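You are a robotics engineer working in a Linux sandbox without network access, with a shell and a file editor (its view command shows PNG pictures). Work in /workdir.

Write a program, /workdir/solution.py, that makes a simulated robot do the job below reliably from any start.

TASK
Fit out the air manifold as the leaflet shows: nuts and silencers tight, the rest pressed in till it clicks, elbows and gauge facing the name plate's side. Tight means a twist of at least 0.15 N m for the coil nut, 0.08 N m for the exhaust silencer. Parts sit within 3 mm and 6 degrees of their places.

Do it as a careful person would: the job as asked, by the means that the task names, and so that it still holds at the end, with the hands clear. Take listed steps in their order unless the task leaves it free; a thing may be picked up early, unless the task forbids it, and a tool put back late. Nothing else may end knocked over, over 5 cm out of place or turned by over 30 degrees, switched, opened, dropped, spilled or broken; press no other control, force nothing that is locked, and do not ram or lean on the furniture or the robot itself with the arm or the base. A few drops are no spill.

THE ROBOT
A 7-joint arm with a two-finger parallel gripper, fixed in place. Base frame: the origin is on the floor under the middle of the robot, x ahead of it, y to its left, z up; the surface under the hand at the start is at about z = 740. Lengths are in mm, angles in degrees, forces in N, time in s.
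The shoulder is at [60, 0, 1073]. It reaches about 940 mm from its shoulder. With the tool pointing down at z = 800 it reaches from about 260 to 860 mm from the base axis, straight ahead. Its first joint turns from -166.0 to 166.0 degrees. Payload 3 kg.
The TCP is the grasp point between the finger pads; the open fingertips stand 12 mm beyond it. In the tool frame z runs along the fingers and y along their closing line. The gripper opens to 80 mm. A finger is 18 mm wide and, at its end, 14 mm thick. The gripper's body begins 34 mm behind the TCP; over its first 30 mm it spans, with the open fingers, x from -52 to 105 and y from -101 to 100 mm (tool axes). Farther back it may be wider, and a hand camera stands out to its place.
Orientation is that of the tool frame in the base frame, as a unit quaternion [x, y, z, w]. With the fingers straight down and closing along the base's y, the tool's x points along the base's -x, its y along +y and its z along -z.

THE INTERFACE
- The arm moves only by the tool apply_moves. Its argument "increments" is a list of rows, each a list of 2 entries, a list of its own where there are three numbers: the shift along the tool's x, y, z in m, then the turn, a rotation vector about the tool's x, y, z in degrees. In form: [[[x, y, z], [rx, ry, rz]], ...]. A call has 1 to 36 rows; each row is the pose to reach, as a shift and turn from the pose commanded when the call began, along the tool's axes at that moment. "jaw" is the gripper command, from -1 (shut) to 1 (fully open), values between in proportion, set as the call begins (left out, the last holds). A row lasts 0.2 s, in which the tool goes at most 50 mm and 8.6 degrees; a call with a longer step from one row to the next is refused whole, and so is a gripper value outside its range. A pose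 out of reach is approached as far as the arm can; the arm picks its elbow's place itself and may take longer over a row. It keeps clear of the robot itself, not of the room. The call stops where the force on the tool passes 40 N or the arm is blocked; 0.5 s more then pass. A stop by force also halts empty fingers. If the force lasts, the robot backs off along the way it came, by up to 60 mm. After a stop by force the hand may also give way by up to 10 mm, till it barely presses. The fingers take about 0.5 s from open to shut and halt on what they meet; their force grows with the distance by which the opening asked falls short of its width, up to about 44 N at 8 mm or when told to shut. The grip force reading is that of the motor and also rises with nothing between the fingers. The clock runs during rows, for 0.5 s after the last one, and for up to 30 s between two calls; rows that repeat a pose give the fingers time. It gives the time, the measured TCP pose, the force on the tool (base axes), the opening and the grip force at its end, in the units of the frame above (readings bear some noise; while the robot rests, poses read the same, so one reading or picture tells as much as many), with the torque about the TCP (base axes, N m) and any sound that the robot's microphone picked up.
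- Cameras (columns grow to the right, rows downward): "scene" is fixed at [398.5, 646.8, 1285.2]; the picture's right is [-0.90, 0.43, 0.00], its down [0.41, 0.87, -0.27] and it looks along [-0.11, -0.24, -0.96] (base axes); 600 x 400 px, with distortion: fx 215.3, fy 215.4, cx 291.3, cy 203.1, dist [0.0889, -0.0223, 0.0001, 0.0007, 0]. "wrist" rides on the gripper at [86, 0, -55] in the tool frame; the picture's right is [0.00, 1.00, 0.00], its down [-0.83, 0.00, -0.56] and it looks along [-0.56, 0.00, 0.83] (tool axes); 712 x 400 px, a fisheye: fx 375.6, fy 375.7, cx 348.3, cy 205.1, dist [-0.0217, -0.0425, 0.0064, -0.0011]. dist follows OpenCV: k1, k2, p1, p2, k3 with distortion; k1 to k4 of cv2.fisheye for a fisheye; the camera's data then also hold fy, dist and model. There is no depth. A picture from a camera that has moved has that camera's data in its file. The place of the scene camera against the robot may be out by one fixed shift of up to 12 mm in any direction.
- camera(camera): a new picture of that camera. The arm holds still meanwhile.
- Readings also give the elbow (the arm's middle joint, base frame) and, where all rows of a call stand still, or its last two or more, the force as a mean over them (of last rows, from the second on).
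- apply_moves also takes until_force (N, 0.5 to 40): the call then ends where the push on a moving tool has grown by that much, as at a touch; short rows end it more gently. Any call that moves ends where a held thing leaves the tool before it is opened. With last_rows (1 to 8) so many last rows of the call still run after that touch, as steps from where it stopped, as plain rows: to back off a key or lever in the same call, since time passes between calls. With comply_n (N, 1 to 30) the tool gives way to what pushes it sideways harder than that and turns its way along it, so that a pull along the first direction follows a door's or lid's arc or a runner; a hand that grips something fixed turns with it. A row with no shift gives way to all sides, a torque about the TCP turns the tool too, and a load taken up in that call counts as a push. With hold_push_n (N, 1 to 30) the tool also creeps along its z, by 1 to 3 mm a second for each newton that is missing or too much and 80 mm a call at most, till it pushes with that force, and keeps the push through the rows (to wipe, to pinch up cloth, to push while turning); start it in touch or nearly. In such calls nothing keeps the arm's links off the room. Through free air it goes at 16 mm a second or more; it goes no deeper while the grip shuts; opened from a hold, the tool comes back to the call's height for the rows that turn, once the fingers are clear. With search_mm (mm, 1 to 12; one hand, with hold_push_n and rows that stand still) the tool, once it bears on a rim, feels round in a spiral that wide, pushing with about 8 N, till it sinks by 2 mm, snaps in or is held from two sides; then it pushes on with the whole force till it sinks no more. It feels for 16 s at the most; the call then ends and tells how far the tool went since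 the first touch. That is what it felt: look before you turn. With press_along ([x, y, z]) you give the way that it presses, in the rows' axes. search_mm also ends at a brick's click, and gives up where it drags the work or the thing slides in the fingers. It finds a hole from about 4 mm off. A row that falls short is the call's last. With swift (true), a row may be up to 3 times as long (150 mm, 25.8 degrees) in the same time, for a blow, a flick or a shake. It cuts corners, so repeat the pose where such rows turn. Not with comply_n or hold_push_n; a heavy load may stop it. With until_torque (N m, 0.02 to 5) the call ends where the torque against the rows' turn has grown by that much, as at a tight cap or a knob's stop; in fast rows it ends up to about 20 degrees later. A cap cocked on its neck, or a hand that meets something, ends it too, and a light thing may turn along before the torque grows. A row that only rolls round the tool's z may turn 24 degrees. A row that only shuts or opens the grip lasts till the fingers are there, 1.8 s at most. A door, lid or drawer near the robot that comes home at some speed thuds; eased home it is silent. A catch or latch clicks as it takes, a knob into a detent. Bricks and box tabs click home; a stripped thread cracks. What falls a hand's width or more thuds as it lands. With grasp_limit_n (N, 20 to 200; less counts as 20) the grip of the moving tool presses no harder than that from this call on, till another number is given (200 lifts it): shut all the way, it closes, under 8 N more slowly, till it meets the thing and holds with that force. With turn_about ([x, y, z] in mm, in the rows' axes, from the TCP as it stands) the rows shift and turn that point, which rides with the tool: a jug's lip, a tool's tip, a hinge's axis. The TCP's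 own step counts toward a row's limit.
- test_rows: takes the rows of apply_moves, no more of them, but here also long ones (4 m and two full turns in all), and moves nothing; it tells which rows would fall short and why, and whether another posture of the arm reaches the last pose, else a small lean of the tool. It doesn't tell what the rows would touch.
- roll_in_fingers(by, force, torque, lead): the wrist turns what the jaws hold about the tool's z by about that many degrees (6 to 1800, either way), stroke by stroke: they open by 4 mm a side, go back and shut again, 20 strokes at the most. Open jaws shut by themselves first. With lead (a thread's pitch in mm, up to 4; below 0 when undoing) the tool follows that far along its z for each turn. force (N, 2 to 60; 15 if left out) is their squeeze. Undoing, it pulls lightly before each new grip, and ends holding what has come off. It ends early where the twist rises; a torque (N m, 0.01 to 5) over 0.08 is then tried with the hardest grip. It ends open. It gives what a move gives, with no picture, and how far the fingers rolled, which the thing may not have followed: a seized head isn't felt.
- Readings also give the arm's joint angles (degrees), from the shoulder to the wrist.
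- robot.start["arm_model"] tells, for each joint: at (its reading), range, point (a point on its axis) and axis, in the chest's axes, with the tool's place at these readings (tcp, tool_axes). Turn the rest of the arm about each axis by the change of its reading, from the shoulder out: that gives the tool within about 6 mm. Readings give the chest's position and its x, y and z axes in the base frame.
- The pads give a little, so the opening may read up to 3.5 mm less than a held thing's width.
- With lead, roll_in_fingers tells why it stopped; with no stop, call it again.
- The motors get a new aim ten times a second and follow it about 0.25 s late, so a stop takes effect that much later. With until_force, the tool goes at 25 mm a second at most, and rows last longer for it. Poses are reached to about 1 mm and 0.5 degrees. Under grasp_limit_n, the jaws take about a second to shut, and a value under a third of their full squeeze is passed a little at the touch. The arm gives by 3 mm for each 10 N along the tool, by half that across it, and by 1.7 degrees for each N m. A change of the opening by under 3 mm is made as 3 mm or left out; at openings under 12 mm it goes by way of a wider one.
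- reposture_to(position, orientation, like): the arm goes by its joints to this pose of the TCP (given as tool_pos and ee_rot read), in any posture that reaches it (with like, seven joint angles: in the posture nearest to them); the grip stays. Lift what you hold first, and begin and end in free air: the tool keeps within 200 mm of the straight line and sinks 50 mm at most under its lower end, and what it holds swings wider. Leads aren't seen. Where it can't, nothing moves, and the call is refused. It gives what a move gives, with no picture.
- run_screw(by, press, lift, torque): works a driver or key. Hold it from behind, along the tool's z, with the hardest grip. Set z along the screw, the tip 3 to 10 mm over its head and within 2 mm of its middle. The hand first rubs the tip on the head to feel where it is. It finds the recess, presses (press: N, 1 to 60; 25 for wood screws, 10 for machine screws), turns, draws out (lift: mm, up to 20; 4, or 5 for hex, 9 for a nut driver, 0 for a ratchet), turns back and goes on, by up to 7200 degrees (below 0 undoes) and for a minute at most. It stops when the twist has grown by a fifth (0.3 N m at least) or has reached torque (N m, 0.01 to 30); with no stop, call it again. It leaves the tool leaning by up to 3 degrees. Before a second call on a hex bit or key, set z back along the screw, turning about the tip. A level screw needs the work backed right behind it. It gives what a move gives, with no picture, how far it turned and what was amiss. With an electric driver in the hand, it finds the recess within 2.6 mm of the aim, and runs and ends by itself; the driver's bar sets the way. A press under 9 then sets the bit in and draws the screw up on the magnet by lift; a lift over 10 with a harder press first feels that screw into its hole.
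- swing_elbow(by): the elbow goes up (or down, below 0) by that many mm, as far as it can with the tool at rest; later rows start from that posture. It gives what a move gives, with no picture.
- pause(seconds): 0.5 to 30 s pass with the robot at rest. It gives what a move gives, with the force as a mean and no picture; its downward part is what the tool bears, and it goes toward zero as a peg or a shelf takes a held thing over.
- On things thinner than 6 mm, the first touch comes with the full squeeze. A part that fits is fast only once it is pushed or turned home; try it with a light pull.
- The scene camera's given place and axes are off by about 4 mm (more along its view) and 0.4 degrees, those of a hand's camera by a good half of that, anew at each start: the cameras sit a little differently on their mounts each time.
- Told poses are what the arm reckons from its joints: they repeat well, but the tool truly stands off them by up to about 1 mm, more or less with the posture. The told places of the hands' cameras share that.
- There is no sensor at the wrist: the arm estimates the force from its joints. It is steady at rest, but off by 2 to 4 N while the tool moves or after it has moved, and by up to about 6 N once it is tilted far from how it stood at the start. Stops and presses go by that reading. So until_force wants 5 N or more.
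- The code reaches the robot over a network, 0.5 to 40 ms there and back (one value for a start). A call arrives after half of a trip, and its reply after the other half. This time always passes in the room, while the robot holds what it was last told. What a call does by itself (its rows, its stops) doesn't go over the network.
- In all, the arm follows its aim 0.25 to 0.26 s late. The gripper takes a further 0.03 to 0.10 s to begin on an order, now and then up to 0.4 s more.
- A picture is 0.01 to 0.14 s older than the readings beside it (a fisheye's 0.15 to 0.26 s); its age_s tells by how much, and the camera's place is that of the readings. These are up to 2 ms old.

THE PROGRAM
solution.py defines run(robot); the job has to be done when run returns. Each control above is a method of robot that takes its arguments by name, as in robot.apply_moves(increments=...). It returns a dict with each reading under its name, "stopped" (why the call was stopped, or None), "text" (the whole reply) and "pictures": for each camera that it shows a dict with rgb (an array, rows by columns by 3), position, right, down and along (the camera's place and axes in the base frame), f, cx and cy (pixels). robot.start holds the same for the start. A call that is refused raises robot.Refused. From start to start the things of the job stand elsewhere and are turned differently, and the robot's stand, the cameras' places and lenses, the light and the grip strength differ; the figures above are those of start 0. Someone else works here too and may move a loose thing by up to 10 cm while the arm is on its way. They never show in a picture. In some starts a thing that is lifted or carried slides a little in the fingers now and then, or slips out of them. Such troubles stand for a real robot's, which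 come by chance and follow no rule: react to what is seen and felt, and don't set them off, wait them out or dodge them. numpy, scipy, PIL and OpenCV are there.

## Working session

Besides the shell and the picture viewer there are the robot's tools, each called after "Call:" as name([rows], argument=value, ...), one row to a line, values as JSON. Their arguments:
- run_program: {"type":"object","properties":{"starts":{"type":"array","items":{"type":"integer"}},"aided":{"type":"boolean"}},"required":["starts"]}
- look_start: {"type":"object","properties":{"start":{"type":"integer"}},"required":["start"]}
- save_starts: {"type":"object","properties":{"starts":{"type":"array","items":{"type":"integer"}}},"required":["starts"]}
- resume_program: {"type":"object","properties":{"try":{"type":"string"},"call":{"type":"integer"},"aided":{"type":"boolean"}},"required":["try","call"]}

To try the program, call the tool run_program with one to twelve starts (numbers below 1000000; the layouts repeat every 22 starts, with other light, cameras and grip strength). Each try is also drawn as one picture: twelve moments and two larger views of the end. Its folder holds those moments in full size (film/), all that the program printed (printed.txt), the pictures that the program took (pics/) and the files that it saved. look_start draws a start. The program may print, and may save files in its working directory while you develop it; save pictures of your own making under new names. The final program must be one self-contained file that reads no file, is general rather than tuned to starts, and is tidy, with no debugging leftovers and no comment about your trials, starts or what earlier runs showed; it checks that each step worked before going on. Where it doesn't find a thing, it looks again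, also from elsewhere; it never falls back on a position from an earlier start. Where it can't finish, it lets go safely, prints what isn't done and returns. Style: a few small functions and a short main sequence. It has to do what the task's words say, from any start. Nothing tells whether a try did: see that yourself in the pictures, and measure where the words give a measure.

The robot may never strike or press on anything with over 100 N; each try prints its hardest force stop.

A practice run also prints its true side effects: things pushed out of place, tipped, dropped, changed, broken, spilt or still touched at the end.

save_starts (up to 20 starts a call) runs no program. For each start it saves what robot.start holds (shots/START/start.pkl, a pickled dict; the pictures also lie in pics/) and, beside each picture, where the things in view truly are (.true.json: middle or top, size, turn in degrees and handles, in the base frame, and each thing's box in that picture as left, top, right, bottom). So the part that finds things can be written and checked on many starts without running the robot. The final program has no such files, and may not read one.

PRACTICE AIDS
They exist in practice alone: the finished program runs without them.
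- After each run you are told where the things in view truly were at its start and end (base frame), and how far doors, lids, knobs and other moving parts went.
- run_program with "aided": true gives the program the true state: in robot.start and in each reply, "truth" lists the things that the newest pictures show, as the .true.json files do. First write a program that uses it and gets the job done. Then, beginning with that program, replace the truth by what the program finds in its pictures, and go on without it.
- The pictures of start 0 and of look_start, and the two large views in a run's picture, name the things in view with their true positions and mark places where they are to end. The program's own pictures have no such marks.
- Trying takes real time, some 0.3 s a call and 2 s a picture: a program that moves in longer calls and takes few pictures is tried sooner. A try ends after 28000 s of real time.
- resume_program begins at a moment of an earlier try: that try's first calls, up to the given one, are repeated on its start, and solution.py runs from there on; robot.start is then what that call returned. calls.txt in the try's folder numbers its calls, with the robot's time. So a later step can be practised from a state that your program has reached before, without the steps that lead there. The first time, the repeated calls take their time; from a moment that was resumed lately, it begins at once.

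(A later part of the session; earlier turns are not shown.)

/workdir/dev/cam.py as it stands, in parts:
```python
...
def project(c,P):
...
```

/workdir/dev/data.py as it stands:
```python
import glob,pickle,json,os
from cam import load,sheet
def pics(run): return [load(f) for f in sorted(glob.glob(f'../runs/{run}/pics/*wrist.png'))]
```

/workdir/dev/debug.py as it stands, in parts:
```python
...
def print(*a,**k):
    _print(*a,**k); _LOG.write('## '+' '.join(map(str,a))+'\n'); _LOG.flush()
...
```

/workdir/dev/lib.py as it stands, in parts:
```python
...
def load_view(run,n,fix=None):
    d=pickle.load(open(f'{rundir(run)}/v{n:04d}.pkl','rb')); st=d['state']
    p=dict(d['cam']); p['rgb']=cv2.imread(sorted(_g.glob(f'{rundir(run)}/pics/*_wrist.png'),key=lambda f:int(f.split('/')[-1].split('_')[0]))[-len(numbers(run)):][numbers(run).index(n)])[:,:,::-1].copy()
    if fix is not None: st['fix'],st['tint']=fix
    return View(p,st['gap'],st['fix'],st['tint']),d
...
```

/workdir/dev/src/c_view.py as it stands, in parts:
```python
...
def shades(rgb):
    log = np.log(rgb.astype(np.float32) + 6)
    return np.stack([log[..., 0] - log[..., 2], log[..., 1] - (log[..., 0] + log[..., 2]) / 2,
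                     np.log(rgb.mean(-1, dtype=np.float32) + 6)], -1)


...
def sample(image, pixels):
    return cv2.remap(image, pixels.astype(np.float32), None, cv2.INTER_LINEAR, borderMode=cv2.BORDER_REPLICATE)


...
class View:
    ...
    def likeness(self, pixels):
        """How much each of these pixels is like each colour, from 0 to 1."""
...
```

Call:
run_program(starts=[88,89,90,91])

```text
start 88: the program ran to its end; ended at 2834 s after 1237 calls; force stops 0; side effects: none; picture: runs/022_start88/film.png
truly, at the start (base frame, mm): manifold block middle [475.0, 332.0, 777.0], turned -42.0 degrees; solenoid coil middle [819.0, -17.0, 756.0], turned -111.0 degrees; solenoid coil middle [484.0, 163.0, 756.0], turned -170.0 degrees; solenoid coil middle [725.0, -45.0, 756.0], turned -166.0 degrees; coil nut middle [740.0, 363.0, 746.0], turned 96.0 degrees; coil plug middle [885.0, 271.0, 753.0], turned 83.0 degrees; elbow fitting middle [290.0, 440.0, 747.0], turned 149.0 degrees; blanking cap middle [340.0, 722.0, 747.0], turned 71.0 degrees; coil nut middle [616.0, 178.0, 746.0], turned -101.0 degrees; coil plug middle [535.0, 17.0, 753.0], turned -17.0 degrees; elbow fitting middle [301.0, 810.0, 747.0], turned -144.0 degrees; blanking cap middle [162.0, 485.0, 747.0], turned -19.0 degrees; coil nut middle [744.0, 30.0, 746.0], turned 70.0 degrees; coil plug middle [570.0, 431.0, 753.0], turned 135.0 degrees; elbow fitting middle [218.0, 395.0, 747.0], turned 91.0 degrees; blanking cap middle [126.0, 445.0, 747.0], turned -77.0 degrees
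truly, at the end (base frame, mm): manifold block middle [475.0, 332.0, 777.0], turned -42.0 degrees; solenoid coil middle [447.0, 396.0, 790.0], turned -42.0 degrees; solenoid coil middle [542.0, 310.0, 790.0], turned -42.0 degrees; solenoid coil middle [494.0, 353.0, 790.0], turned -42.0 degrees; coil nut middle [532.0, 299.0, 812.0], turned 168.0 degrees; coil plug middle [460.0, 411.0, 798.0], turned -42.0 degrees; elbow fitting middle [440.0, 317.0, 779.0], turned -42.0 degrees; blanking cap middle [517.0, 259.0, 775.0], turned 170.0 degrees; coil nut middle [437.0, 385.0, 812.0], turned -44.0 degrees; coil plug middle [508.0, 368.0, 798.0], turned -42.0 degrees; elbow fitting middle [488.0, 274.0, 779.0], turned -42.0 degrees; blanking cap middle [422.0, 345.0, 775.0], turned -3.0 degrees; coil nut middle [484.0, 342.0, 812.0], turned -177.0 degrees; coil plug middle [555.0, 325.0, 797.0], turned -42.0 degrees; elbow fitting middle [393.0, 360.0, 779.0], turned -42.0 degrees; blanking cap middle [469.0, 302.0, 775.0], turned 169.0 degrees
survey 81.6 cpu 29 fix [-1.2 -0.1  0.5 -0.3  0.1 -0.1] parts 18 {}
Trying again: the nut was not gripped as meant.
Trying again: the plug does not lie as it did.
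Trying again: the plug does not lie as it did.
Trying again: the elbow does not lie as it did.
Trying again: the elbow does not lie as it did.
Trying again: the elbow does not lie as it did.
Trying again: the elbow does not lie as it did.
Trying again: the elbow does not lie as it did.
Trying again: the rack is not where it was.
Trying again: the elbow does not lie as it did.
Trying again: the elbow does not sit in the fingers as meant.
Trying again: the elbow does not lie as it did.
The manifold is fitted out.
end t 2833.9 cpu 240 calls 1235

start 89: the program ran to its end; ended at 2453 s after 1023 calls; force stops 0; side effects: none; picture: runs/022_start89/film.png
truly, at the start (base frame, mm): manifold block middle [491.0, 532.0, 777.0], turned -67.0 degrees; solenoid coil middle [621.0, 149.0, 756.0], turned 32.0 degrees; solenoid coil middle [401.0, 358.0, 756.0], turned 106.0 degrees; solenoid coil middle [454.0, 269.0, 756.0], turned 174.0 degrees; coil nut middle [582.0, 51.0, 746.0], turned 160.0 degrees; coil plug middle [665.0, 279.0, 753.0], turned -60.0 degrees; elbow fitting middle [289.0, 538.0, 747.0], turned 35.0 degrees; blanking cap middle [366.0, 712.0, 747.0], turned -44.0 degrees; coil nut middle [379.0, 426.0, 746.0], turned 48.0 degrees; coil plug middle [732.0, 115.0, 753.0], turned -116.0 degrees; elbow fitting middle [348.0, 750.0, 747.0], turned -50.0 degrees; blanking cap middle [171.0, 443.0, 747.0], turned -53.0 degrees; coil nut middle [543.0, 187.0, 746.0], turned 99.0 degrees; coil plug middle [605.0, 336.0, 753.0], turned 39.0 degrees; elbow fitting middle [240.0, 468.0, 747.0], turned 105.0 degrees; blanking cap middle [126.0, 637.0, 747.0], turned -85.0 degrees
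truly, at the end (base frame, mm): manifold block middle [490.0, 532.0, 777.0], turned -67.0 degrees; solenoid coil middle [542.0, 485.0, 790.0], turned -67.0 degrees; solenoid coil middle [517.0, 544.0, 790.0], turned -67.0 degrees; solenoid coil middle [492.0, 603.0, 790.0], turned -67.0 degrees; coil nut middle [479.0, 597.0, 812.0], turned -112.0 degrees; coil plug middle [511.0, 611.0, 798.0], turned -67.0 degrees; elbow fitting middle [453.0, 534.0, 779.0], turned -68.0 degrees; blanking cap middle [497.0, 448.0, 775.0], turned 149.0 degrees; coil nut middle [528.0, 479.0, 812.0], turned 29.0 degrees; coil plug middle [535.0, 552.0, 798.0], turned -67.0 degrees; elbow fitting middle [478.0, 475.0, 779.0], turned -67.0 degrees; blanking cap middle [473.0, 507.0, 775.0], turned 145.0 degrees; coil nut middle [503.0, 538.0, 812.0], turned -177.0 degrees; coil plug middle [560.0, 492.0, 798.0], turned -67.0 degrees; elbow fitting middle [428.0, 593.0, 779.0], turned -67.0 degrees; blanking cap middle [448.0, 566.0, 775.0], turned 143.0 degrees
survey 77.3 cpu 28 fix [-0.6  1.6 -0.6 -0.1  0.2  0. ] parts 18 {}
Trying again: the silencer does not lie as it did.
Trying again: the plug does not lie as it did.
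The manifold is fitted out.
end t 2453.0 cpu 157 calls 1024

start 90: the program ran to its end; ended at 2435 s after 1066 calls; force stops 0; side effects: none; picture: runs/022_start90/film.png
truly, at the start (base frame, mm): manifold block middle [565.0, 120.0, 777.0], turned -90.0 degrees; solenoid coil middle [320.0, 65.0, 756.0], turned -126.0 degrees; solenoid coil middle [360.0, -35.0, 756.0], turned -135.0 degrees; solenoid coil middle [420.0, -296.0, 756.0], turned 28.0 degrees; coil nut middle [477.0, 201.0, 746.0], turned 42.0 degrees; coil plug middle [743.0, -154.0, 753.0], turned -57.0 degrees; elbow fitting middle [331.0, 451.0, 747.0], turned -144.0 degrees; blanking cap middle [717.0, 446.0, 747.0], turned 129.0 degrees; coil nut middle [478.0, 141.0, 746.0], turned 112.0 degrees; coil plug middle [400.0, 85.0, 753.0], turned 44.0 degrees; elbow fitting middle [623.0, 316.0, 747.0], turned -129.0 degrees; blanking cap middle [286.0, 261.0, 747.0], turned -65.0 degrees; coil nut middle [663.0, -372.0, 746.0], turned -178.0 degrees; coil plug middle [349.0, -137.0, 753.0], turned -117.0 degrees; elbow fitting middle [690.0, 525.0, 747.0], turned 53.0 degrees; blanking cap middle [406.0, 303.0, 747.0], turned 68.0 degrees
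truly, at the end (base frame, mm): manifold block middle [563.0, 118.0, 777.0], turned -91.0 degrees; solenoid coil middle [593.0, 182.0, 790.0], turned -91.0 degrees; solenoid coil middle [593.0, 118.0, 790.0], turned -91.0 degrees; solenoid coil middle [592.0, 54.0, 790.0], turned -91.0 degrees; coil nut middle [577.0, 118.0, 812.0], turned 122.0 degrees; coil plug middle [743.0, -154.0, 753.0], turned -57.0 degrees; elbow fitting middle [331.0, 451.0, 747.0], turned -144.0 degrees; blanking cap middle [717.0, 446.0, 747.0], turned 129.0 degrees; coil nut middle [578.0, 182.0, 812.0], turned -166.0 degrees; coil plug middle [400.0, 85.0, 753.0], turned 44.0 degrees; elbow fitting middle [623.0, 316.0, 747.0], turned -129.0 degrees; blanking cap middle [286.0, 261.0, 747.0], turned -65.0 degrees; coil nut middle [577.0, 54.0, 812.0], turned -22.0 degrees; coil plug middle [349.0, -137.0, 753.0], turned -117.0 degrees; elbow fitting middle [690.0, 525.0, 747.0], turned 53.0 degrees; blanking cap middle [406.0, 303.0, 747.0], turned 68.0 degrees
Looking again: the leaflet was not found.
survey 206.8 cpu 36 fix [ 1.  -0.3  3.5  0.1  0.1  0.1] parts 18 {}
Trying again: the silencer does not lie as it did.
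Trying again: the nut slipped out of the fingers.
Trying again: the nut does not lie as it did.
Trying again: the nut slipped out of the fingers.
Trying again: the nut slipped out of the fingers.
Trying again: the nut slipped out of the fingers.
Trying again: the nut is not in its seat.
Trying again: the nut does not lie as it did.
Trying again: the nut slipped out of the fingers.
Trying again: the nut does not lie as it did.
Trying again: the nut slipped out of the fingers.
Trying again: the nut does not lie as it did.
Trying again: the nut slipped out of the fingers.
Trying again: the nut does not lie as it did.
Trying again: the nut slipped out of the fingers.
Trying again: the nut slipped out of the fingers.
Trying again: the nut does not lie as it did.
Trying again: the nut does not lie as it did.
Trying again: no nut was found.
Trying again: no nut was found.
Trying again: no nut was found.
Stopped: the nut could not be fitted. Not fitted: nut, plug, plug, plug, elbow, elbow, elbow, cap, cap, cap, gauge.
end t 2435.4 cpu 166 calls 1066

start 91: the program ran to its end; ended at 2445 s after 1029 calls; force stops 0; side effects: none; picture: runs/022_start91/film.png
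truly, at the start (base frame, mm): manifold block middle [413.0, 397.0, 777.0], turned 123.0 degrees; solenoid coil middle [823.0, 310.0, 756.0], turned -72.0 degrees; solenoid coil middle [486.0, 151.0, 756.0], turned 52.0 degrees; solenoid coil middle [780.0, 104.0, 756.0], turned -177.0 degrees; coil nut middle [622.0, 266.0, 746.0], turned 35.0 degrees; coil plug middle [585.0, 473.0, 753.0], turned 145.0 degrees; elbow fitting middle [201.0, 400.0, 747.0], turned 98.0 degrees; blanking cap middle [399.0, 739.0, 747.0], turned -123.0 degrees; coil nut middle [552.0, 234.0, 746.0], turned -103.0 degrees; coil plug middle [852.0, 182.0, 753.0], turned 180.0 degrees; elbow fitting middle [70.0, 559.0, 747.0], turned -1.0 degrees; blanking cap middle [539.0, 522.0, 747.0], turned -177.0 degrees; coil nut middle [641.0, 413.0, 746.0], turned 61.0 degrees; coil plug middle [645.0, 174.0, 753.0], turned 37.0 degrees; elbow fitting middle [388.0, 799.0, 747.0], turned -65.0 degrees; blanking cap middle [145.0, 817.0, 747.0], turned 97.0 degrees
truly, at the end (base frame, mm): manifold block middle [413.0, 397.0, 777.0], turned 124.0 degrees; solenoid coil middle [389.0, 382.0, 790.0], turned 124.0 degrees; solenoid coil middle [424.0, 328.0, 790.0], turned 124.0 degrees; solenoid coil middle [353.0, 435.0, 790.0], turned 123.0 degrees; coil nut middle [436.0, 336.0, 812.0], turned 138.0 degrees; coil plug middle [408.0, 318.0, 798.0], turned 124.0 degrees; elbow fitting middle [414.0, 456.0, 779.0], turned 124.0 degrees; blanking cap middle [390.0, 479.0, 775.0], turned 137.0 degrees; coil nut middle [401.0, 390.0, 812.0], turned 69.0 degrees; coil plug middle [337.0, 424.0, 798.0], turned 124.0 degrees; elbow fitting middle [485.0, 350.0, 779.0], turned 124.0 degrees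; blanking cap middle [426.0, 425.0, 775.0], turned 137.0 degrees; coil nut middle [366.0, 443.0, 812.0], turned 140.0 degrees; coil plug middle [372.0, 371.0, 798.0], turned 123.0 degrees; elbow fitting middle [450.0, 403.0, 779.0], turned 123.0 degrees; blanking cap middle [461.0, 372.0, 775.0], turned 157.0 degrees
survey 78.2 cpu 29 fix [ 1.7  0.2  0.9  0.3 -0.3 -0.1] parts 18 {}
The manifold is fitted out.
end t 2444.5 cpu 182 calls 1030
```

View /workdir/runs/022_start88/film.png

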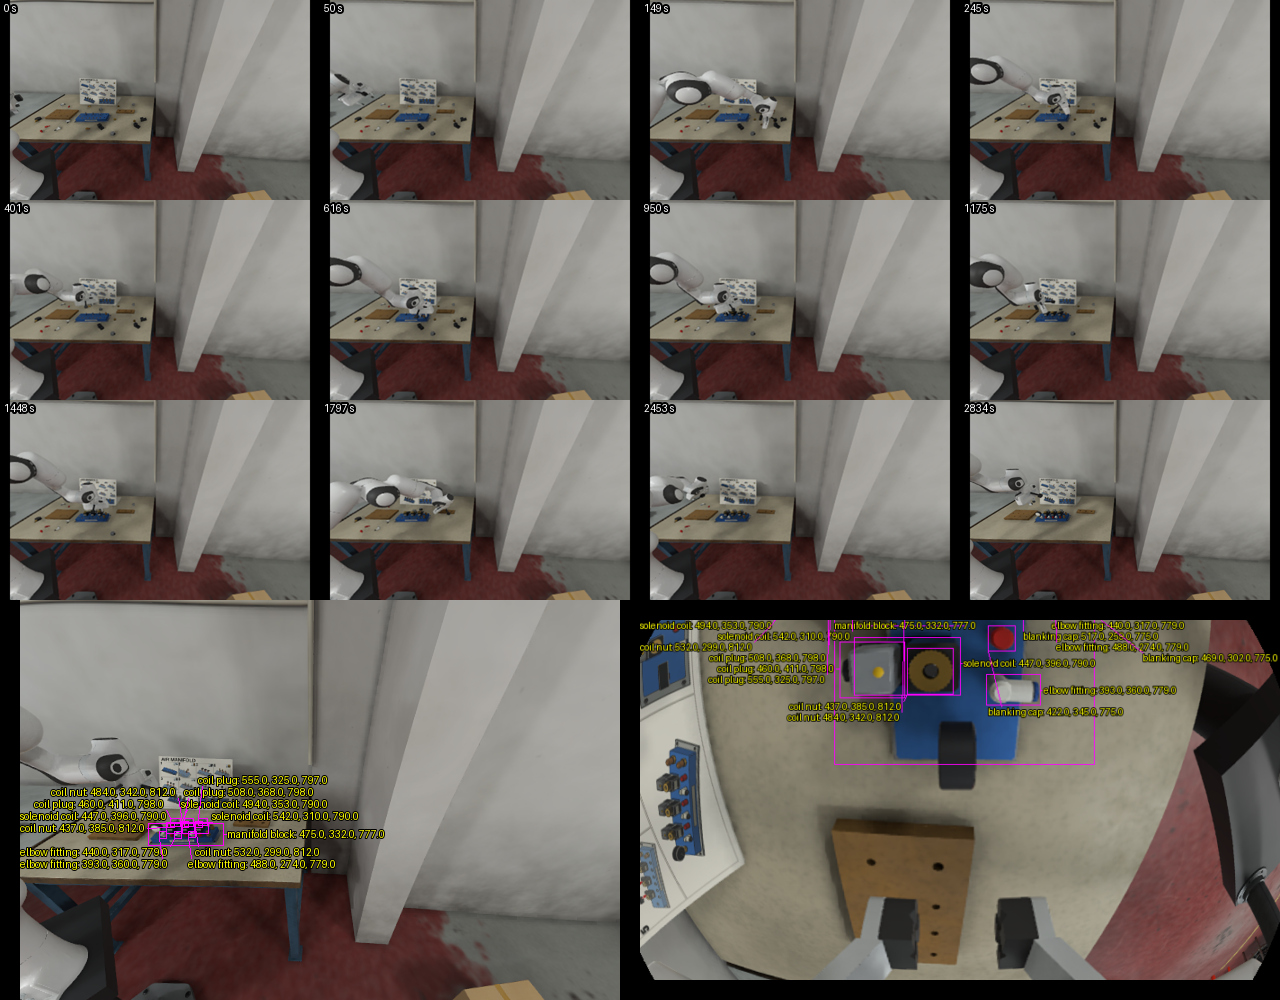

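```bash
cd /workdir && grep -n "^## MOVE\|Trying\|fit seat_part\|presence seat_part\|Looking\|^## survey" runs/022_start90/log.txt | cut -c1-170; cat dev/t_show.py dev/t_zoom.py dev/t_crop.py dev/lib.py
```

```text
43:## Looking again: the leaflet was not found.
140:## survey 206.8 cpu 36 fix [ 1.  -0.3  3.5  0.1  0.1  0.1] parts 18 {}
141:## MOVE silencer [427.5 157.1 748.4] -> rack [481.6 350.1 760. ] w 15 lean -50 43 cost 6.1 cpu 37
169:## MOVE silencer [481.5 349.5 771.1] -> block [588.6   3.  773.9] w 15 lean 0 0 cost 0.5 cpu 40
234:##   fit seat_part silencer tool axes [ 0.2  0.  -0.5] [ 1.  -0.2 -5.2] agree 0.46
235:##   presence seat_part silencer [0.56, 0.97]
236:## MOVE silencer [391.6 386.8 748.4] -> table [364.5 570.  749.2] w 15 lean -5 -5 cost 6.0 cpu 47
259:## MOVE silencer [358.7 580.3 748.5] -> rack [481.5 349.5 759.6] w 15 lean 30 -63 cost 7.1 cpu 52
267:## Trying again: the silencer does not lie as it did.
268:## MOVE silencer [357.8 581.9 748.5] -> rack [481.5 349.5 759.6] w 15 lean 30 -63 cost 7.2 cpu 53
288:## MOVE silencer [481.1 350.2 771.4] -> block [542.7   2.1 774. ] w 15 lean 0 0 cost 1.1 cpu 55
351:##   fit seat_part silencer tool axes [-0.2  0.6  0.6] [ 0.4  0.2 -1.2] agree 0.48
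352:##   presence seat_part silencer [0.49, 0.97]
353:## MOVE coil [360.3 -35.6 756. ] -> block [579.9 119.  774.3] w 28 lean -30 -30 cost 1.6 cpu 60
380:##   fit seat_part coil tool axes [-0.2  0.3  0. ] [-0.5  0.1  0.3] agree 0.43
381:##   presence seat_part coil [0.62, 0.93]
382:## MOVE coil [320.5  65.6 756. ] -> block [579.5 183.1 774.1] w 28 lean -30 -30 cost 2.4 cpu 62
410:##   fit seat_part coil tool axes [-0.1  0.  -0.2] [-0.1 -0.1  0. ] agree 0.35
411:##   presence seat_part coil [0.62, 0.94]
417:## MOVE coil [ 419.7 -296.   755.9] -> block [579.2  55.2 773.8] w 28 lean 0 0 cost 1.2 cpu 64
443:##   fit seat_part coil tool axes [-0.5 -0.   0.6] [ 0.2 -0.2  0.2] agree 0.44
444:##   presence seat_part coil [0.53, 0.88]
445:## MOVE nut [478.3 201.3 746.1] -> block [579.4 119.1 806.4] w 22.6 lean 0 0 cost 6.7 cpu 67
458:## Trying again: the nut slipped out of the fingers.
464:## MOVE nut [479.3 141.4 746. ] -> block [579.4 119.1 806.4] w 22.6 lean 0 0 cost 6.8 cpu 74
471:## Trying again: the nut does not lie as it did.
472:## MOVE nut [469.7  49.3 746. ] -> block [579.4 119.1 806.4] w 22.6 lean 0 0 cost 6.9 cpu 78
481:## Trying again: the nut slipped out of the fingers.
487:## MOVE nut [454.5 182.3 746.1] -> block [579.4 119.1 806.4] w 22.6 lean 0 0 cost 6.9 cpu 80
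567:##   fit seat_part nut tool axes [0.1 0.3 0.1] [-0.2 -0.4  1. ] agree 0.59
568:##   presence seat_part nut [0.63, 0.97]
569:## MOVE nut [467.4   2.3 746. ] -> block [579.6 182.8 806.3] w 22.6 lean 0 0 cost 6.9 cpu 82
651:##   fit seat_part nut tool axes [-0.5 -0.2  0.2] [ 0.3  0.  -0.2] agree 0.74
652:##   presence seat_part nut [0.45, 0.97]
659:## MOVE nut [ 662.9 -372.6  745.9] -> block [579.4  54.5 806.2] w 22.6 lean 0 0 cost 6.8 cpu 86
670:## Trying again: the nut slipped out of the fingers.
676:## MOVE nut [ 670.4 -138.1  751.2] -> table [ 589.2 -378.1  751.2] w 13.4916428924328 lean 0 0 cost 4.2 cpu 91
686:## Trying again: the nut slipped out of the fingers.
692:## MOVE nut [642.6 -87.7 746. ] -> block [579.4  54.5 806.2] w 22.6 lean 0 0 cost 6.8 cpu 95
772:##   fit seat_part nut tool axes [-0.1  0.3 -0. ] [-0.  -0.6  0.6] agree 0.69
773:##   presence seat_part nut [0.09, 0.97]
774:## Trying again: the nut is not in its seat.
779:## MOVE nut [579.   54.6 818. ] -> block [579.4  54.7 806. ] w 22.6 lean 0 0 cost 4.4 cpu 100
785:## Trying again: the nut does not lie as it did.
786:## MOVE nut [576.3  48.1 821. ] -> block [579.4  54.7 806. ] w 22.6 lean 0 0 cost 4.1 cpu 101
796:## Trying again: the nut slipped out of the fingers.
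801:## MOVE nut [579.   54.4 818. ] -> block [579.4  54.7 806. ] w 22.6 lean 0 0 cost 4.5 cpu 105
807:## Trying again: the nut does not lie as it did.
808:## MOVE nut [576.3  48.5 821. ] -> block [579.4  54.7 806. ] w 22.6 lean 0 0 cost 4.0 cpu 107
817:## Trying again: the nut slipped out of the fingers.
822:## MOVE nut [579.1  54.5 818.2] -> block [579.4  54.7 806. ] w 22.6 lean 0 0 cost 4.6 cpu 110
828:## Trying again: the nut does not lie as it did.
829:## MOVE nut [576.1  47.8 821. ] -> block [579.4  54.7 806. ] w 22.6 lean 0 0 cost 4.0 cpu 111
839:## Trying again: the nut slipped out of the fingers.
844:## MOVE nut [579.   54.3 818. ] -> block [579.4  54.7 806. ] w 22.6 lean 0 0 cost 4.6 cpu 115
850:## Trying again: the nut does not lie as it did.
851:## MOVE nut [576.   47.9 821. ] -> block [579.4  54.7 806. ] w 22.6 lean 0 0 cost 4.1 cpu 116
860:## Trying again: the nut slipped out of the fingers.
865:## MOVE nut [579.   54.5 818.3] -> block [579.4  54.7 806. ] w 22.6 lean 0 0 cost 4.3 cpu 119
875:## Trying again: the nut slipped out of the fingers.
880:## MOVE nut [577.3  54.  818. ] -> block [579.4  54.7 806. ] w 22.6 lean 0 -2 cost 5.3 cpu 123
887:## Trying again: the nut does not lie as it did.
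888:## MOVE nut [565.1  52.1 826.3] -> table [ 474.6 -340.6  751.9] w 22.6 lean -55 35 cost 11.1 cpu 126
895:## Trying again: the nut does not lie as it did.
1009:## Trying again: no nut was found.
1119:## Trying again: no nut was found.
1236:## Trying again: no nut was found.
from lib import *
def show(run,ns,k=1,cols=2,after=True):
    ims=[]; N=numbers(run)
    for n in ns:
        v,d=load_view(run,n); st=d['state']
        th=things_of(st['fitted'])+things_of(st['loose'])+[t.at(v.tool@t.pose) for t in things_of(st['held'])]
        ims.append(label(overlay(v,th,things_of(st['scenery'])+th,k),f"{n} {d['who']}"))
    sheet(ims,cols,'/tmp/a.png')
if __name__=='__main__': show(sys.argv[1],list(map(int,sys.argv[2:])))
import sys; sys.path.insert(0,'/workdir/dev')
from lib import *
run=sys.argv[1]; ims=[]
for n in map(int,sys.argv[2:]):
    v,d=load_view(run,n); st=d['state']
    th=things_of(st['fitted'])+things_of(st['loose'])+[t.at(v.tool@t.pose) for t in things_of(st['held'])]
    sc=things_of(st['scenery'])
    a=overlay(v,th+[s for s in sc if s.name=='block'],sc+th,3,gamma=.5); b=overlay(v,[],[],3,gamma=.5)
    c=(v.project(v.tool[:3,3]+v.tool[:3,2]*25)*3).astype(int)
    for im in (b,a): ims.append(label(im[max(c[1]-330,0):max(c[1]-330,0)+600,c[0]-400:c[0]+400].copy(),str(n)))
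sheet(ims,2,'/tmp/a.png')
# t_crop.py RUN:n[:x,y,z] ... : crops round the loose part nearest to the tool (or a place), plain and with the outline as then known
from lib import *
ims=[]
for a in sys.argv[1:]:
    run,n,*at=a.split(':'); v,d=load_view(run,int(n)); st=d['state']
    L=things_of(st['loose']); c=np.array(eval(at[0]),float) if at else min(L,key=lambda p:norm((p.centre()-v.tool[:3,3])[:2])).centre()
    p=v.project(c); s=150/(375*36/norm(c-v.eye))
    im=cv2.warpAffine(np.uint8(255*(v.rgb/255)**.7),np.array([[s,0,150-s*p[0]],[0,s,150-s*p[1]]]),(300,300),flags=cv2.INTER_CUBIC)
    th=L+things_of(st['fitted'])+[t.at(v.tool@t.pose) for t in things_of(st['held'])]
    for t in th:
        for q in (v.project(outline(v,t,[o for o in th+things_of(st['scenery']) if o is not t])[0])-p)*s+150: cv2.circle(im,(int(round(q[0])),int(round(q[1]))),0,(0,255,0),-1)
    ims.append(label(im,a[:20]))
sheet(ims,5,'/tmp/a.png')
import sys,time,glob as _g
for f in sorted(_g.glob('/workdir/dev/src/*.py')): exec(compile(open(f).read(),f,'exec'))
from data import *
np.set_printoptions(precision=1,suppress=True,linewidth=200)
def overlay(v,things,others=(),k=1,gamma=.7,color=(0,255,0)):
    im=cv2.resize((255*(v.rgb/255)**gamma).astype(np.uint8),None,fx=k,fy=k,interpolation=cv2.INTER_CUBIC)
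    for t in things:
        P,_=outline(v,t,[o for o in others if o is not t])
        for p in (v.project(P)+.5)*k-.5: cv2.circle(im,(int(round(p[0])),int(round(p[1]))),0,color,-1)
    return im
def crop(v,t,others=(),size=200,half=None):
    P,_=outline(v,t,[o for o in others if o is not t]); px=v.project(P); cs=v.project(t.corners()); c=(cs.max(0)+cs.min(0))/2; h=half or (cs.max(0)-cs.min(0)).max()/2+10; s=size/2/h
    im=cv2.warpAffine((255*(v.rgb/255)**.65).astype(np.uint8),np.array([[s,0,size/2-s*c[0]],[0,s,size/2-s*c[1]]]),(size,size),flags=cv2.INTER_CUBIC)
    for p in (px-c)*s+size/2: cv2.circle(im,(int(round(p[0])),int(round(p[1]))),0,(0,255,0),-1)
    return im
def load_scene(run):
    tint,fix,poses=pickle.load(open(f'/tmp/scene_{run}.pkl','rb'))
    return [View(p,0,fix,tint) for p in pics(run)[1:]],[Thing(n,SCENERY[n],T) for n,T in poses.items()]
KIND={'solenoid coil':'coil','coil nut':'nut','coil plug':'plug','elbow fitting':'elbow','blanking cap':'cap'}
def truth(s):
    d={}
    for c in ('scene','wrist'):
        for t in json.load(open(f'../shots/{s%22}/pics/000_{c}.true.json'))['things']: d[tuple(t['centre'])]=t
    return list(d.values())
def rundir(r): return _g.glob(f'../runs/{r}*')[0] if '_' not in str(r) else f'../runs/{r}'
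def things_of(rows): return [Thing(n,SHAPES.get(n) or SCENERY["leaflet's room" if n=='leaflet' else n],T,b) for n,T,b in rows]
def load_view(run,n,fix=None):
    d=pickle.load(open(f'{rundir(run)}/v{n:04d}.pkl','rb')); st=d['state']
    p=dict(d['cam']); p['rgb']=cv2.imread(sorted(_g.glob(f'{rundir(run)}/pics/*_wrist.png'),key=lambda f:int(f.split('/')[-1].split('_')[0]))[-len(numbers(run)):][numbers(run).index(n)])[:,:,::-1].copy()
    if fix is not None: st['fix'],st['tint']=fix
    return View(p,st['gap'],st['fix'],st['tint']),d
def numbers(run,who=None):
    L=[l.split() for l in open(f'{rundir(run)}/log.txt') if l.startswith('## picture')]
    return [int(l[2]) for l in L if who is None or l[3] in who]
def label(im,text,at=(3,14)): cv2.putText(im,text,tuple(int(a) for a in at),0,.45,(255,0,255)); return im
```

```bash
cd /workdir/dev && sed -n '445,490p;655,800p' ../runs/022_start90/log.txt | grep -v "roll_in\|screw_tight\|_picture<" | cut -c1-200 | head -130
```

```text
## MOVE nut [478.3 201.3 746.1] -> block [579.4 119.1 806.4] w 22.6 lean 0 0 cost 6.7 cpu 67
366 t808.5 move<go_straight<travel [579.9, 55.1, 850.2] F[1.1, 0.0, -1.0] gap 33.1 q7 6 joints allow a turn about the tool's z of: [150.0, -250.0]
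367 t809.4 move<grip<travel [579.9, 55.0, 850.2] F[1.2, 0.0, -1.0] gap 63.1 q7 6 joints allow a turn about the tool's z of: [150.0, -250.0]
368 t810.7 swing<travel<take [478.4, 202.0, 850.2] F[0.8, -1.0, 0.1] gap 63.1 q7 28 
369 t813.3 move<go_straight<travel [478.7, 201.4, 799.0] F[0.4, -0.8, 1.2] gap 63.1 q7 27 joints allow a turn about the tool's z of: [140.0, -280.0]
## picture 371 take
##   make_out nut [478.3 201.3 740. ] -> ('same', array([-0.4,  0.1, -0. , -0. , -0. ,  0.4]))
372 t817.4 move<take<take [478.6, 201.4, 799.1] F[0.3, -0.8, 1.3] gap 33.1 q7 27 joints allow a turn about the tool's z of: [140.0, -280.0]
373 t819.9 move<take<take [478.0, 201.5, 754.3] F[0.9, -0.8, 1.3] gap 33.1 q7 27 joints allow a turn about the tool's z of: [140.0, -280.0]
374 t820.8 move<grip<take [477.8, 201.4, 753.9] F[0.9, -0.9, 0.9] gap 21.7 q7 27 joints allow a turn about the tool's z of: [140.0, -280.0]
375 t822.5 move<go_straight<travel [477.7, 201.0, 849.8] F[0.9, -0.9, -1.2] gap 21.7 q7 28 joints allow a turn about the tool's z of: [100.0, -280.0]
376 t824.8 swing<travel<insert [510.9, 179.5, 852.9] F[0.0, 0.0, -0.5] gap 0.0 q7 -16 stopped: the held thing left the tool; the commanded pose is now the measured one
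## Trying again: the nut slipped out of the fingers.
377 t826.2 move<grip<travel [510.6, 180.2, 852.9] F[0.5, 0.0, -0.9] gap 80.2 q7 -16 joints allow a turn about the tool's z of: [180.0, -230.0]
378 t827.9 swing<travel<look_down_at [524.1, 228.7, 885.6] F[0.3, -0.4, 0.9] gap 80.2 q7 -31 
## picture 380 look_down_at
##   found nut [454.5 182.3 746.1] [ 0. -0.  1.]
## MOVE nut [479.3 141.4 746. ] -> block [579.4 119.1 806.4] w 22.6 lean 0 0 cost 6.8 cpu 74
381 t834.5 move<grip<travel [524.0, 228.6, 885.6] F[0.3, -0.5, 0.9] gap 63.1 q7 -31 joints allow a turn about the tool's z of: [210.0, -180.0]
382 t836.8 swing<travel<take [480.1, 141.4, 799.1] F[1.5, 0.2, 1.1] gap 63.1 q7 38 
## picture 384 take
##   make_out nut [479.3 141.4 740. ] -> None
##   found nut [469.7  49.3 746. ] [0. 0. 1.]
## Trying again: the nut does not lie as it did.
## MOVE nut [469.7  49.3 746. ] -> block [579.4 119.1 806.4] w 22.6 lean 0 0 cost 6.9 cpu 78
385 t842.8 swing<travel<take [470.1, 49.1, 799.0] F[0.4, 1.3, 0.0] gap 63.1 q7 2 
## picture 387 take
##   make_out nut [469.7  49.3 740. ] -> ('same', array([ 0.2, -0.4, -0. , -0. ,  0. , -0. ]))
388 t845.9 move<take<take [470.2, 49.3, 799.0] F[0.4, 1.3, 0.1] gap 33.1 q7 2 joints allow a turn about the tool's z of: [160.0, -260.0]
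389 t848.4 move<take<take [470.4, 48.9, 753.8] F[0.2, -0.6, 2.4] gap 33.1 q7 3 joints allow a turn about the tool's z of: [170.0, -260.0]
390 t849.4 move<grip<take [470.3, 48.9, 753.8] F[0.1, -0.3, 2.5] gap 21.7 q7 3 joints allow a turn about the tool's z of: [170.0, -260.0]
391 t851.0 move<go_straight<travel [469.7, 48.9, 850.7] F[0.7, -0.1, -1.0] gap 0.0 q7 1 joints allow a turn about the tool's z of: [120.0, -210.0] | stopped in row 5: the held thing left the tool; the
## Trying again: the nut slipped out of the fingers.
392 t852.3 move<grip<travel [469.7, 48.9, 850.7] F[0.5, -0.2, -1.0] gap 79.8 q7 1 joints allow a turn about the tool's z of: [120.0, -210.0]
393 t854.2 swing<travel<look_down_at [512.2, 75.3, 885.6] F[0.6, -1.1, 0.2] gap 79.8 q7 -17 
## picture 395 look_down_at
##   found nut [467.4   2.3 746. ] [0. 0. 1.]
## MOVE nut [454.5 182.3 746.1] -> block [579.4 119.1 806.4] w 22.6 lean 0 0 cost 6.9 cpu 80
396 t857.8 move<grip<travel [512.1, 75.2, 885.5] F[0.6, -1.2, 0.3] gap 62.7 q7 -17 joints allow a turn about the tool's z of: [140.0, -200.0]
397 t859.9 swing<travel<take [454.7, 182.3, 799.0] F[1.2, 0.2, 0.7] gap 62.7 q7 9 
543 t1438.4 swing<travel<look_down_at [520.2, -250.6, 1011.0] F[0.5, -0.5, 0.5] gap 79.4 q7 -61 
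544 t1440.5 swing<travel<look_down_at [682.5, -338.1, 850.9] F[0.7, 0.5, 2.1] gap 79.4 q7 -61 
## picture 546 look_down_at
## MOVE nut [ 662.9 -372.6  745.9] -> block [579.4  54.5 806.2] w 22.6 lean 0 0 cost 6.8 cpu 86
547 t1443.5 move<grip<travel [682.6, -338.2, 851.3] F[0.6, -0.2, 2.5] gap 62.7 q7 -61 joints allow a turn about the tool's z of: [220.0, -150.0]
548 t1446.3 swing<travel<take [662.9, -373.3, 799.3] F[0.6, 0.7, 0.3] gap 62.7 q7 25 
## picture 550 take
##   make_out nut [ 662.9 -372.6  740. ] -> ('same', array([ 0.3, -0. , -0. ,  0. ,  0. ,  2.4]))
551 t1449.2 move<take<take [663.1, -372.9, 798.9] F[0.2, -0.2, 0.0] gap 32.7 q7 25 joints allow a turn about the tool's z of: [110.0, -260.0]
552 t1451.7 move<take<take [662.9, -373.1, 754.1] F[0.9, -0.5, 0.4] gap 32.7 q7 25 joints allow a turn about the tool's z of: [110.0, -260.0]
553 t1452.6 move<grip<take [662.8, -373.1, 754.1] F[1.0, -0.6, 0.4] gap 22.0 q7 25 joints allow a turn about the tool's z of: [110.0, -260.0]
554 t1453.8 move<go_straight<travel [663.3, -372.8, 805.5] F[1.3, 0.0, -0.1] gap 22.0 q7 25 joints allow a turn about the tool's z of: [110.0, -260.0]
555 t1456.5 swing<travel<insert [674.3, -143.6, 838.6] F[1.9, 1.0, 0.9] gap 0.0 q7 -45 stopped: the held thing left the tool; the commanded pose is now the measured one
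## Trying again: the nut slipped out of the fingers.
556 t1457.7 move<grip<travel [672.9, -149.0, 837.5] F[1.3, 0.1, -0.9] gap 80.2 q7 -45 joints allow a turn about the tool's z of: [190.0, -200.0]
557 t1459.2 swing<travel<look_down_at [696.0, -159.4, 891.7] F[0.8, -0.8, 0.7] gap 80.2 q7 -27 
## picture 559 look_down_at
##   found nut [ 670.4 -138.1  751.2] [-1.  0. -0.]
## MOVE nut [ 670.4 -138.1  751.2] -> table [ 589.2 -378.1  751.2] w 13.4916428924328 lean 0 0 cost 4.2 cpu 91
560 t1465.0 move<grip<travel [695.9, -159.3, 891.5] F[0.8, -0.9, 0.5] gap 54.0 q7 -27 joints allow a turn about the tool's z of: [170.0, -200.0]
561 t1466.7 swing<travel<take [670.7, -138.0, 796.2] F[1.8, -0.9, 1.3] gap 54.0 q7 -53 
## picture 563 take
##   make_out nut [ 670.4 -138.1  740. ] -> ('same', array([ 0.1,  0.5, -0. , -0. , -0. , -0.2]))
564 t1469.8 move<take<take [670.7, -137.8, 796.0] F[1.9, -1.0, 1.3] gap 23.9 q7 -53 joints allow a turn about the tool's z of: [200.0, -190.0]
565 t1472.0 move<take<take [670.8, -138.1, 761.0] F[0.4, -0.1, 0.7] gap 23.9 q7 -53 joints allow a turn about the tool's z of: [200.0, -190.0]
566 t1472.9 move<grip<take [670.7, -138.0, 761.0] F[0.2, -0.2, 0.7] gap 11.8 q7 -52 joints allow a turn about the tool's z of: [200.0, -190.0]
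567 t1474.2 move<go_straight<travel [670.7, -138.1, 811.0] F[0.9, -0.6, 0.0] gap 0.0 q7 -52 joints allow a turn about the tool's z of: [200.0, -190.0] | stopped in row 3: the held thing left the tool;
## Trying again: the nut slipped out of the fingers.
568 t1475.5 move<grip<travel [670.8, -138.1, 811.0] F[0.9, -0.6, 0.0] gap 80.2 q7 -52 joints allow a turn about the tool's z of: [200.0, -190.0]
569 t1478.7 swing<travel<look_down_at [648.7, -165.8, 885.3] F[0.8, -0.8, -2.4] gap 80.2 q7 52 
## picture 571 look_down_at
##   found nut [642.6 -87.7 746. ] [0. 0. 1.]
## MOVE nut [642.6 -87.7 746. ] -> block [579.4  54.5 806.2] w 22.6 lean 0 0 cost 6.8 cpu 95
572 t1483.7 move<grip<travel [648.7, -165.9, 885.2] F[0.8, -0.7, -2.3] gap 63.1 q7 52 joints allow a turn about the tool's z of: [70.0, -320.0]
573 t1485.7 swing<travel<take [642.9, -87.6, 799.5] F[0.6, -1.2, 0.2] gap 63.1 q7 -5 
## picture 575 take
##   make_out nut [642.6 -87.7 740. ] -> ('same', array([-0.5,  0.8, -0. ,  0. , -0. ,  1.9]))
576 t1489.0 move<take<take [641.9, -87.0, 799.5] F[1.4, -1.8, 0.3] gap 33.1 q7 -4 joints allow a turn about the tool's z of: [160.0, -240.0]
577 t1491.6 move<take<take [641.9, -86.6, 754.0] F[1.1, -0.1, 0.7] gap 33.1 q7 -4 joints allow a turn about the tool's z of: [160.0, -240.0]
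578 t1492.5 move<grip<take [641.7, -86.6, 753.8] F[0.6, 0.0, 0.9] gap 21.7 q7 -4 joints allow a turn about the tool's z of: [160.0, -240.0]
579 t1494.2 move<go_straight<travel [642.3, -86.5, 849.8] F[0.5, 0.0, -0.7] gap 21.7 q7 -5 joints allow a turn about the tool's z of: [160.0, -240.0]
580 t1498.5 swing<travel<insert [579.5, 53.9, 859.2] F[2.0, -1.0, -0.8] gap 21.7 q7 -151 
581 t1499.8 move<go_straight<travel [580.0, 53.9, 839.0] F[-0.4, 0.4, 0.6] gap 21.7 q7 -151 joints allow a turn about the tool's z of: [310.0, -100.0]
## picture 583 sight
##   fit sight nut tool axes [-0.3  0.6  0.2] [ 0.  -0.2 -0. ] agree 0.77
##   fit sight nut tool axes [-0.6  0.6  0.3] [ 0.  -0.7 -0. ] agree 0.80
##   fit sight nut tool axes [-1.  -0.7  0.6] [ 0.1  5.  -0. ] agree 0.15
##   fit sight nut tool axes [ 0.5 -0.4 -0.3] [ 0.1  2.8 -0. ] agree 0.15
##   fit sight nut tool axes [ 0.7 -0.1  0.9] [-0.   1.8 -0. ] agree 0.10
##   fit sight block tool axes [-0.2 -0.1  0.3] [-0.1  0.  -0.2] agree 0.41
584 t1502.0 move<insert<seat_part [580.7, 54.8, 833.7] F[0.3, -0.5, 0.4] gap 21.7 q7 -151 joints allow a turn about the tool's z of: [310.0, -100.0]
585 t1503.4 move<insert<seat_part [580.4, 54.7, 827.5] F[0.4, -0.6, 1.4] gap 21.7 q7 -151 joints allow a turn about the tool's z of: [310.0, -100.0] | stopped in row 4: the force on the tool changed b
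641 t1770.8 move<let_go<seat_part [578.4, 54.8, 864.9] F[-0.3, -0.1, -1.3] gap 34.6 q7 -124 joints allow a turn about the tool's z of: [260.0, -110.0]
## picture 643 seat_part
##   fit seat_part nut tool axes [-0.1  0.3 -0. ] [-0.  -0.6  0.6] agree 0.69
##   presence seat_part nut [0.09, 0.97]
## Trying again: the nut is not in its seat.
644 t1773.1 move<grip<travel [578.6, 54.8, 865.1] F[-0.3, 0.0, -1.1] gap 79.8 q7 -124 joints allow a turn about the tool's z of: [260.0, -110.0]
645 t1776.9 swing<travel<look_down_at [619.6, 54.5, 925.5] F[0.9, -1.8, -0.8] gap 79.8 q7 4 
## picture 647 look_down_at
## MOVE nut [579.   54.6 818. ] -> block [579.4  54.7 806. ] w 22.6 lean 0 0 cost 4.4 cpu 100
648 t1782.0 move<grip<travel [619.7, 54.4, 925.5] F[0.8, -1.8, -0.8] gap 62.7 q7 4 joints allow a turn about the tool's z of: [120.0, -250.0]
649 t1784.2 swing<travel<take [579.2, 54.6, 861.4] F[1.1, -0.7, -0.7] gap 62.7 q7 -53 
## picture 651 take
##   make_out nut [579.   54.6 815. ] -> ('nut', array([576.3,  48.1, 821. ]), array([0., 0., 1.]))
## Trying again: the nut does not lie as it did.
## MOVE nut [576.3  48.1 821. ] -> block [579.4  54.7 806. ] w 22.6 lean 0 0 cost 4.1 cpu 101
652 t1787.3 swing<travel<take [576.5, 48.3, 864.2] F[2.4, 0.2, -0.7] gap 62.7 q7 -63 
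## picture 654 take
##   make_out plug [399.5  85.1 740. ] -> ('same', array([ 0.2, -0.6, -0. ,  0. ,  0. ,  0.8]))
##   make_out nut [576.3  48.1 774. ] -> ('same', array([ 0.4, -1. , -0. , -0. , -0. , -0.3]))
655 t1791.5 move<take<take [576.2, 47.4, 864.2] F[1.4, 0.6, -0.4] gap 32.7 q7 -63 joints allow a turn about the tool's z of: [220.0, -190.0]
656 t1793.7 move<take<take [577.1, 47.3, 829.4] F[0.9, -1.1, 1.2] gap 32.7 q7 -63 joints allow a turn about the tool's z of: [220.0, -190.0]
657 t1794.6 move<grip<take [576.3, 47.5, 828.7] F[-1.4, -0.5, 1.2] gap 21.7 q7 -63 joints allow a turn about the tool's z of: [220.0, -190.0]
658 t1795.6 move<go_straight<travel [577.0, 47.1, 857.9] F[0.4, -1.2, -0.9] gap 0.0 q7 -63 joints allow a turn about the tool's z of: [220.0, -190.0] | stopped in row 2: the held thing left the tool; 
## Trying again: the nut slipped out of the fingers.
659 t1796.9 move<grip<travel [577.2, 47.2, 857.9] F[0.4, -1.2, -0.8] gap 80.2 q7 -63 joints allow a turn about the tool's z of: [220.0, -190.0]
660 t1799.2 swing<travel<look_down_at [620.1, 54.7, 924.8] F[0.4, -2.3, -0.8] gap 80.2 q7 4 
## picture 662 look_down_at
```

```bash
cd /workdir/dev && python t_show.py 022_start90 643 647 651 583 && cp /tmp/a.png /tmp/b.png && python - <<'E'
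from lib import *
for n in (643,647,651):
    v,d=load_view('022_start90',n)
    print(n,v.shade, d['state']['tint'])
    c=v.project(np.array([577.5,54.5,818.])+[[7,0,0],[-7,0,0],[0,7,0],[0,-7,0],[0,0,0]])
    rgb=sample(v.rgb,c[None])
    print(rgb[0].tolist()); print(np.round(shades(rgb)-v.shade,2)[0].tolist()); print(np.round(v.likeness(c[None])[:,0].T,2).tolist())
E
```

```text
643 [0.3 0.1 4.6] [0.3 0.1]
[[229, 201, 106], [234, 229, 155], [234, 231, 164], [229, 196, 99], [52, 40, 31]]
[[0.4, 0.17, 0.6], [0.06, 0.1, 0.74], [0.0, 0.08, 0.76], [0.46, 0.17, 0.58], [0.11, -0.08, -0.77]]
[[0.0, 0.0, 0.0, 0.0, 0.0, 0.0, 0.0, 0.05000000074505806, 0.0, 0.0, 0.0, 0.0], [0.0, 0.0, 0.0, 0.0, 0.019999999552965164, 0.0, 0.0, 0.0, 0.009999999776482582, 0.009999999776482582, 0.0, 0.0], [0.0, 0.0, 0.0, 0.0, 0.05000000074505806, 0.0, 0.0, 0.0, 0.009999999776482582, 0.009999999776482582, 0.0, 0.0], [0.0, 0.0, 0.0, 0.0, 0.0, 0.0, 0.0, 0.10000000149011612, 0.0, 0.0, 0.0, 0.0], [0.0, 0.0, 0.0, 0.09000000357627869, 0.07000000029802322, 0.05000000074505806, 0.009999999776482582, 0.07000000029802322, 0.20999999344348907, 0.05999999865889549, 0.0, 0.0]]
647 [0.3 0.1 4.6] [0.3 0.1]
[[73, 53, 19], [76, 55, 21], [75, 54, 19], [69, 50, 17], [30, 27, 23]]
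[[0.8, 0.2, -0.63], [0.76, 0.18, -0.59], [0.83, 0.21, -0.61], [0.84, 0.22, -0.69], [-0.13, -0.06, -1.14]]
[[0.0, 0.0, 0.0, 0.0, 0.0, 0.009999999776482582, 0.0, 0.9800000190734863, 0.0, 0.0, 0.0, 0.0], [0.0, 0.0, 0.0, 0.0, 0.0, 0.05000000074505806, 0.0, 0.9399999976158142, 0.0, 0.0, 0.0, 0.0], [0.0, 0.0, 0.0, 0.0, 0.0, 0.009999999776482582, 0.0, 0.9599999785423279, 0.0, 0.0, 0.0, 0.0], [0.0, 0.0, 0.0, 0.0, 0.0, 0.009999999776482582, 0.0, 0.9700000286102295, 0.0, 0.0, 0.0, 0.0], [0.009999999776482582, 0.009999999776482582, 0.10000000149011612, 0.8500000238418579, 0.8299999833106995, 0.0, 0.0, 0.05000000074505806, 0.10000000149011612, 0.11999999731779099, 0.0, 0.0]]
651 [0.3 0.1 4.7] [0.3 0.1]
[[116, 87, 35], [116, 87, 34], [116, 87, 35], [112, 84, 32], [61, 57, 50]]
[[0.76, 0.2, -0.25], [0.78, 0.21, -0.25], [0.76, 0.2, -0.25], [0.8, 0.22, -0.29], [-0.15, -0.05, -0.57]]
[[0.0, 0.0, 0.0, 0.0, 0.0, 0.009999999776482582, 0.0, 0.8899999856948853, 0.0, 0.0, 0.0, 0.0], [0.0, 0.0, 0.0, 0.0, 0.0, 0.009999999776482582, 0.0, 0.8899999856948853, 0.0, 0.0, 0.0, 0.0], [0.0, 0.0, 0.0, 0.0, 0.0, 0.009999999776482582, 0.0, 0.8899999856948853, 0.0, 0.0, 0.0, 0.0], [0.0, 0.0, 0.0, 0.0, 0.0, 0.0, 0.0, 0.8899999856948853, 0.0, 0.0, 0.0, 0.0], [0.009999999776482582, 0.20999999344348907, 0.5699999928474426, 0.5099999904632568, 0.8999999761581421, 0.0, 0.0, 0.03999999910593033, 0.11999999731779099, 0.17000000178813934, 0.0, 0.0]]
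```

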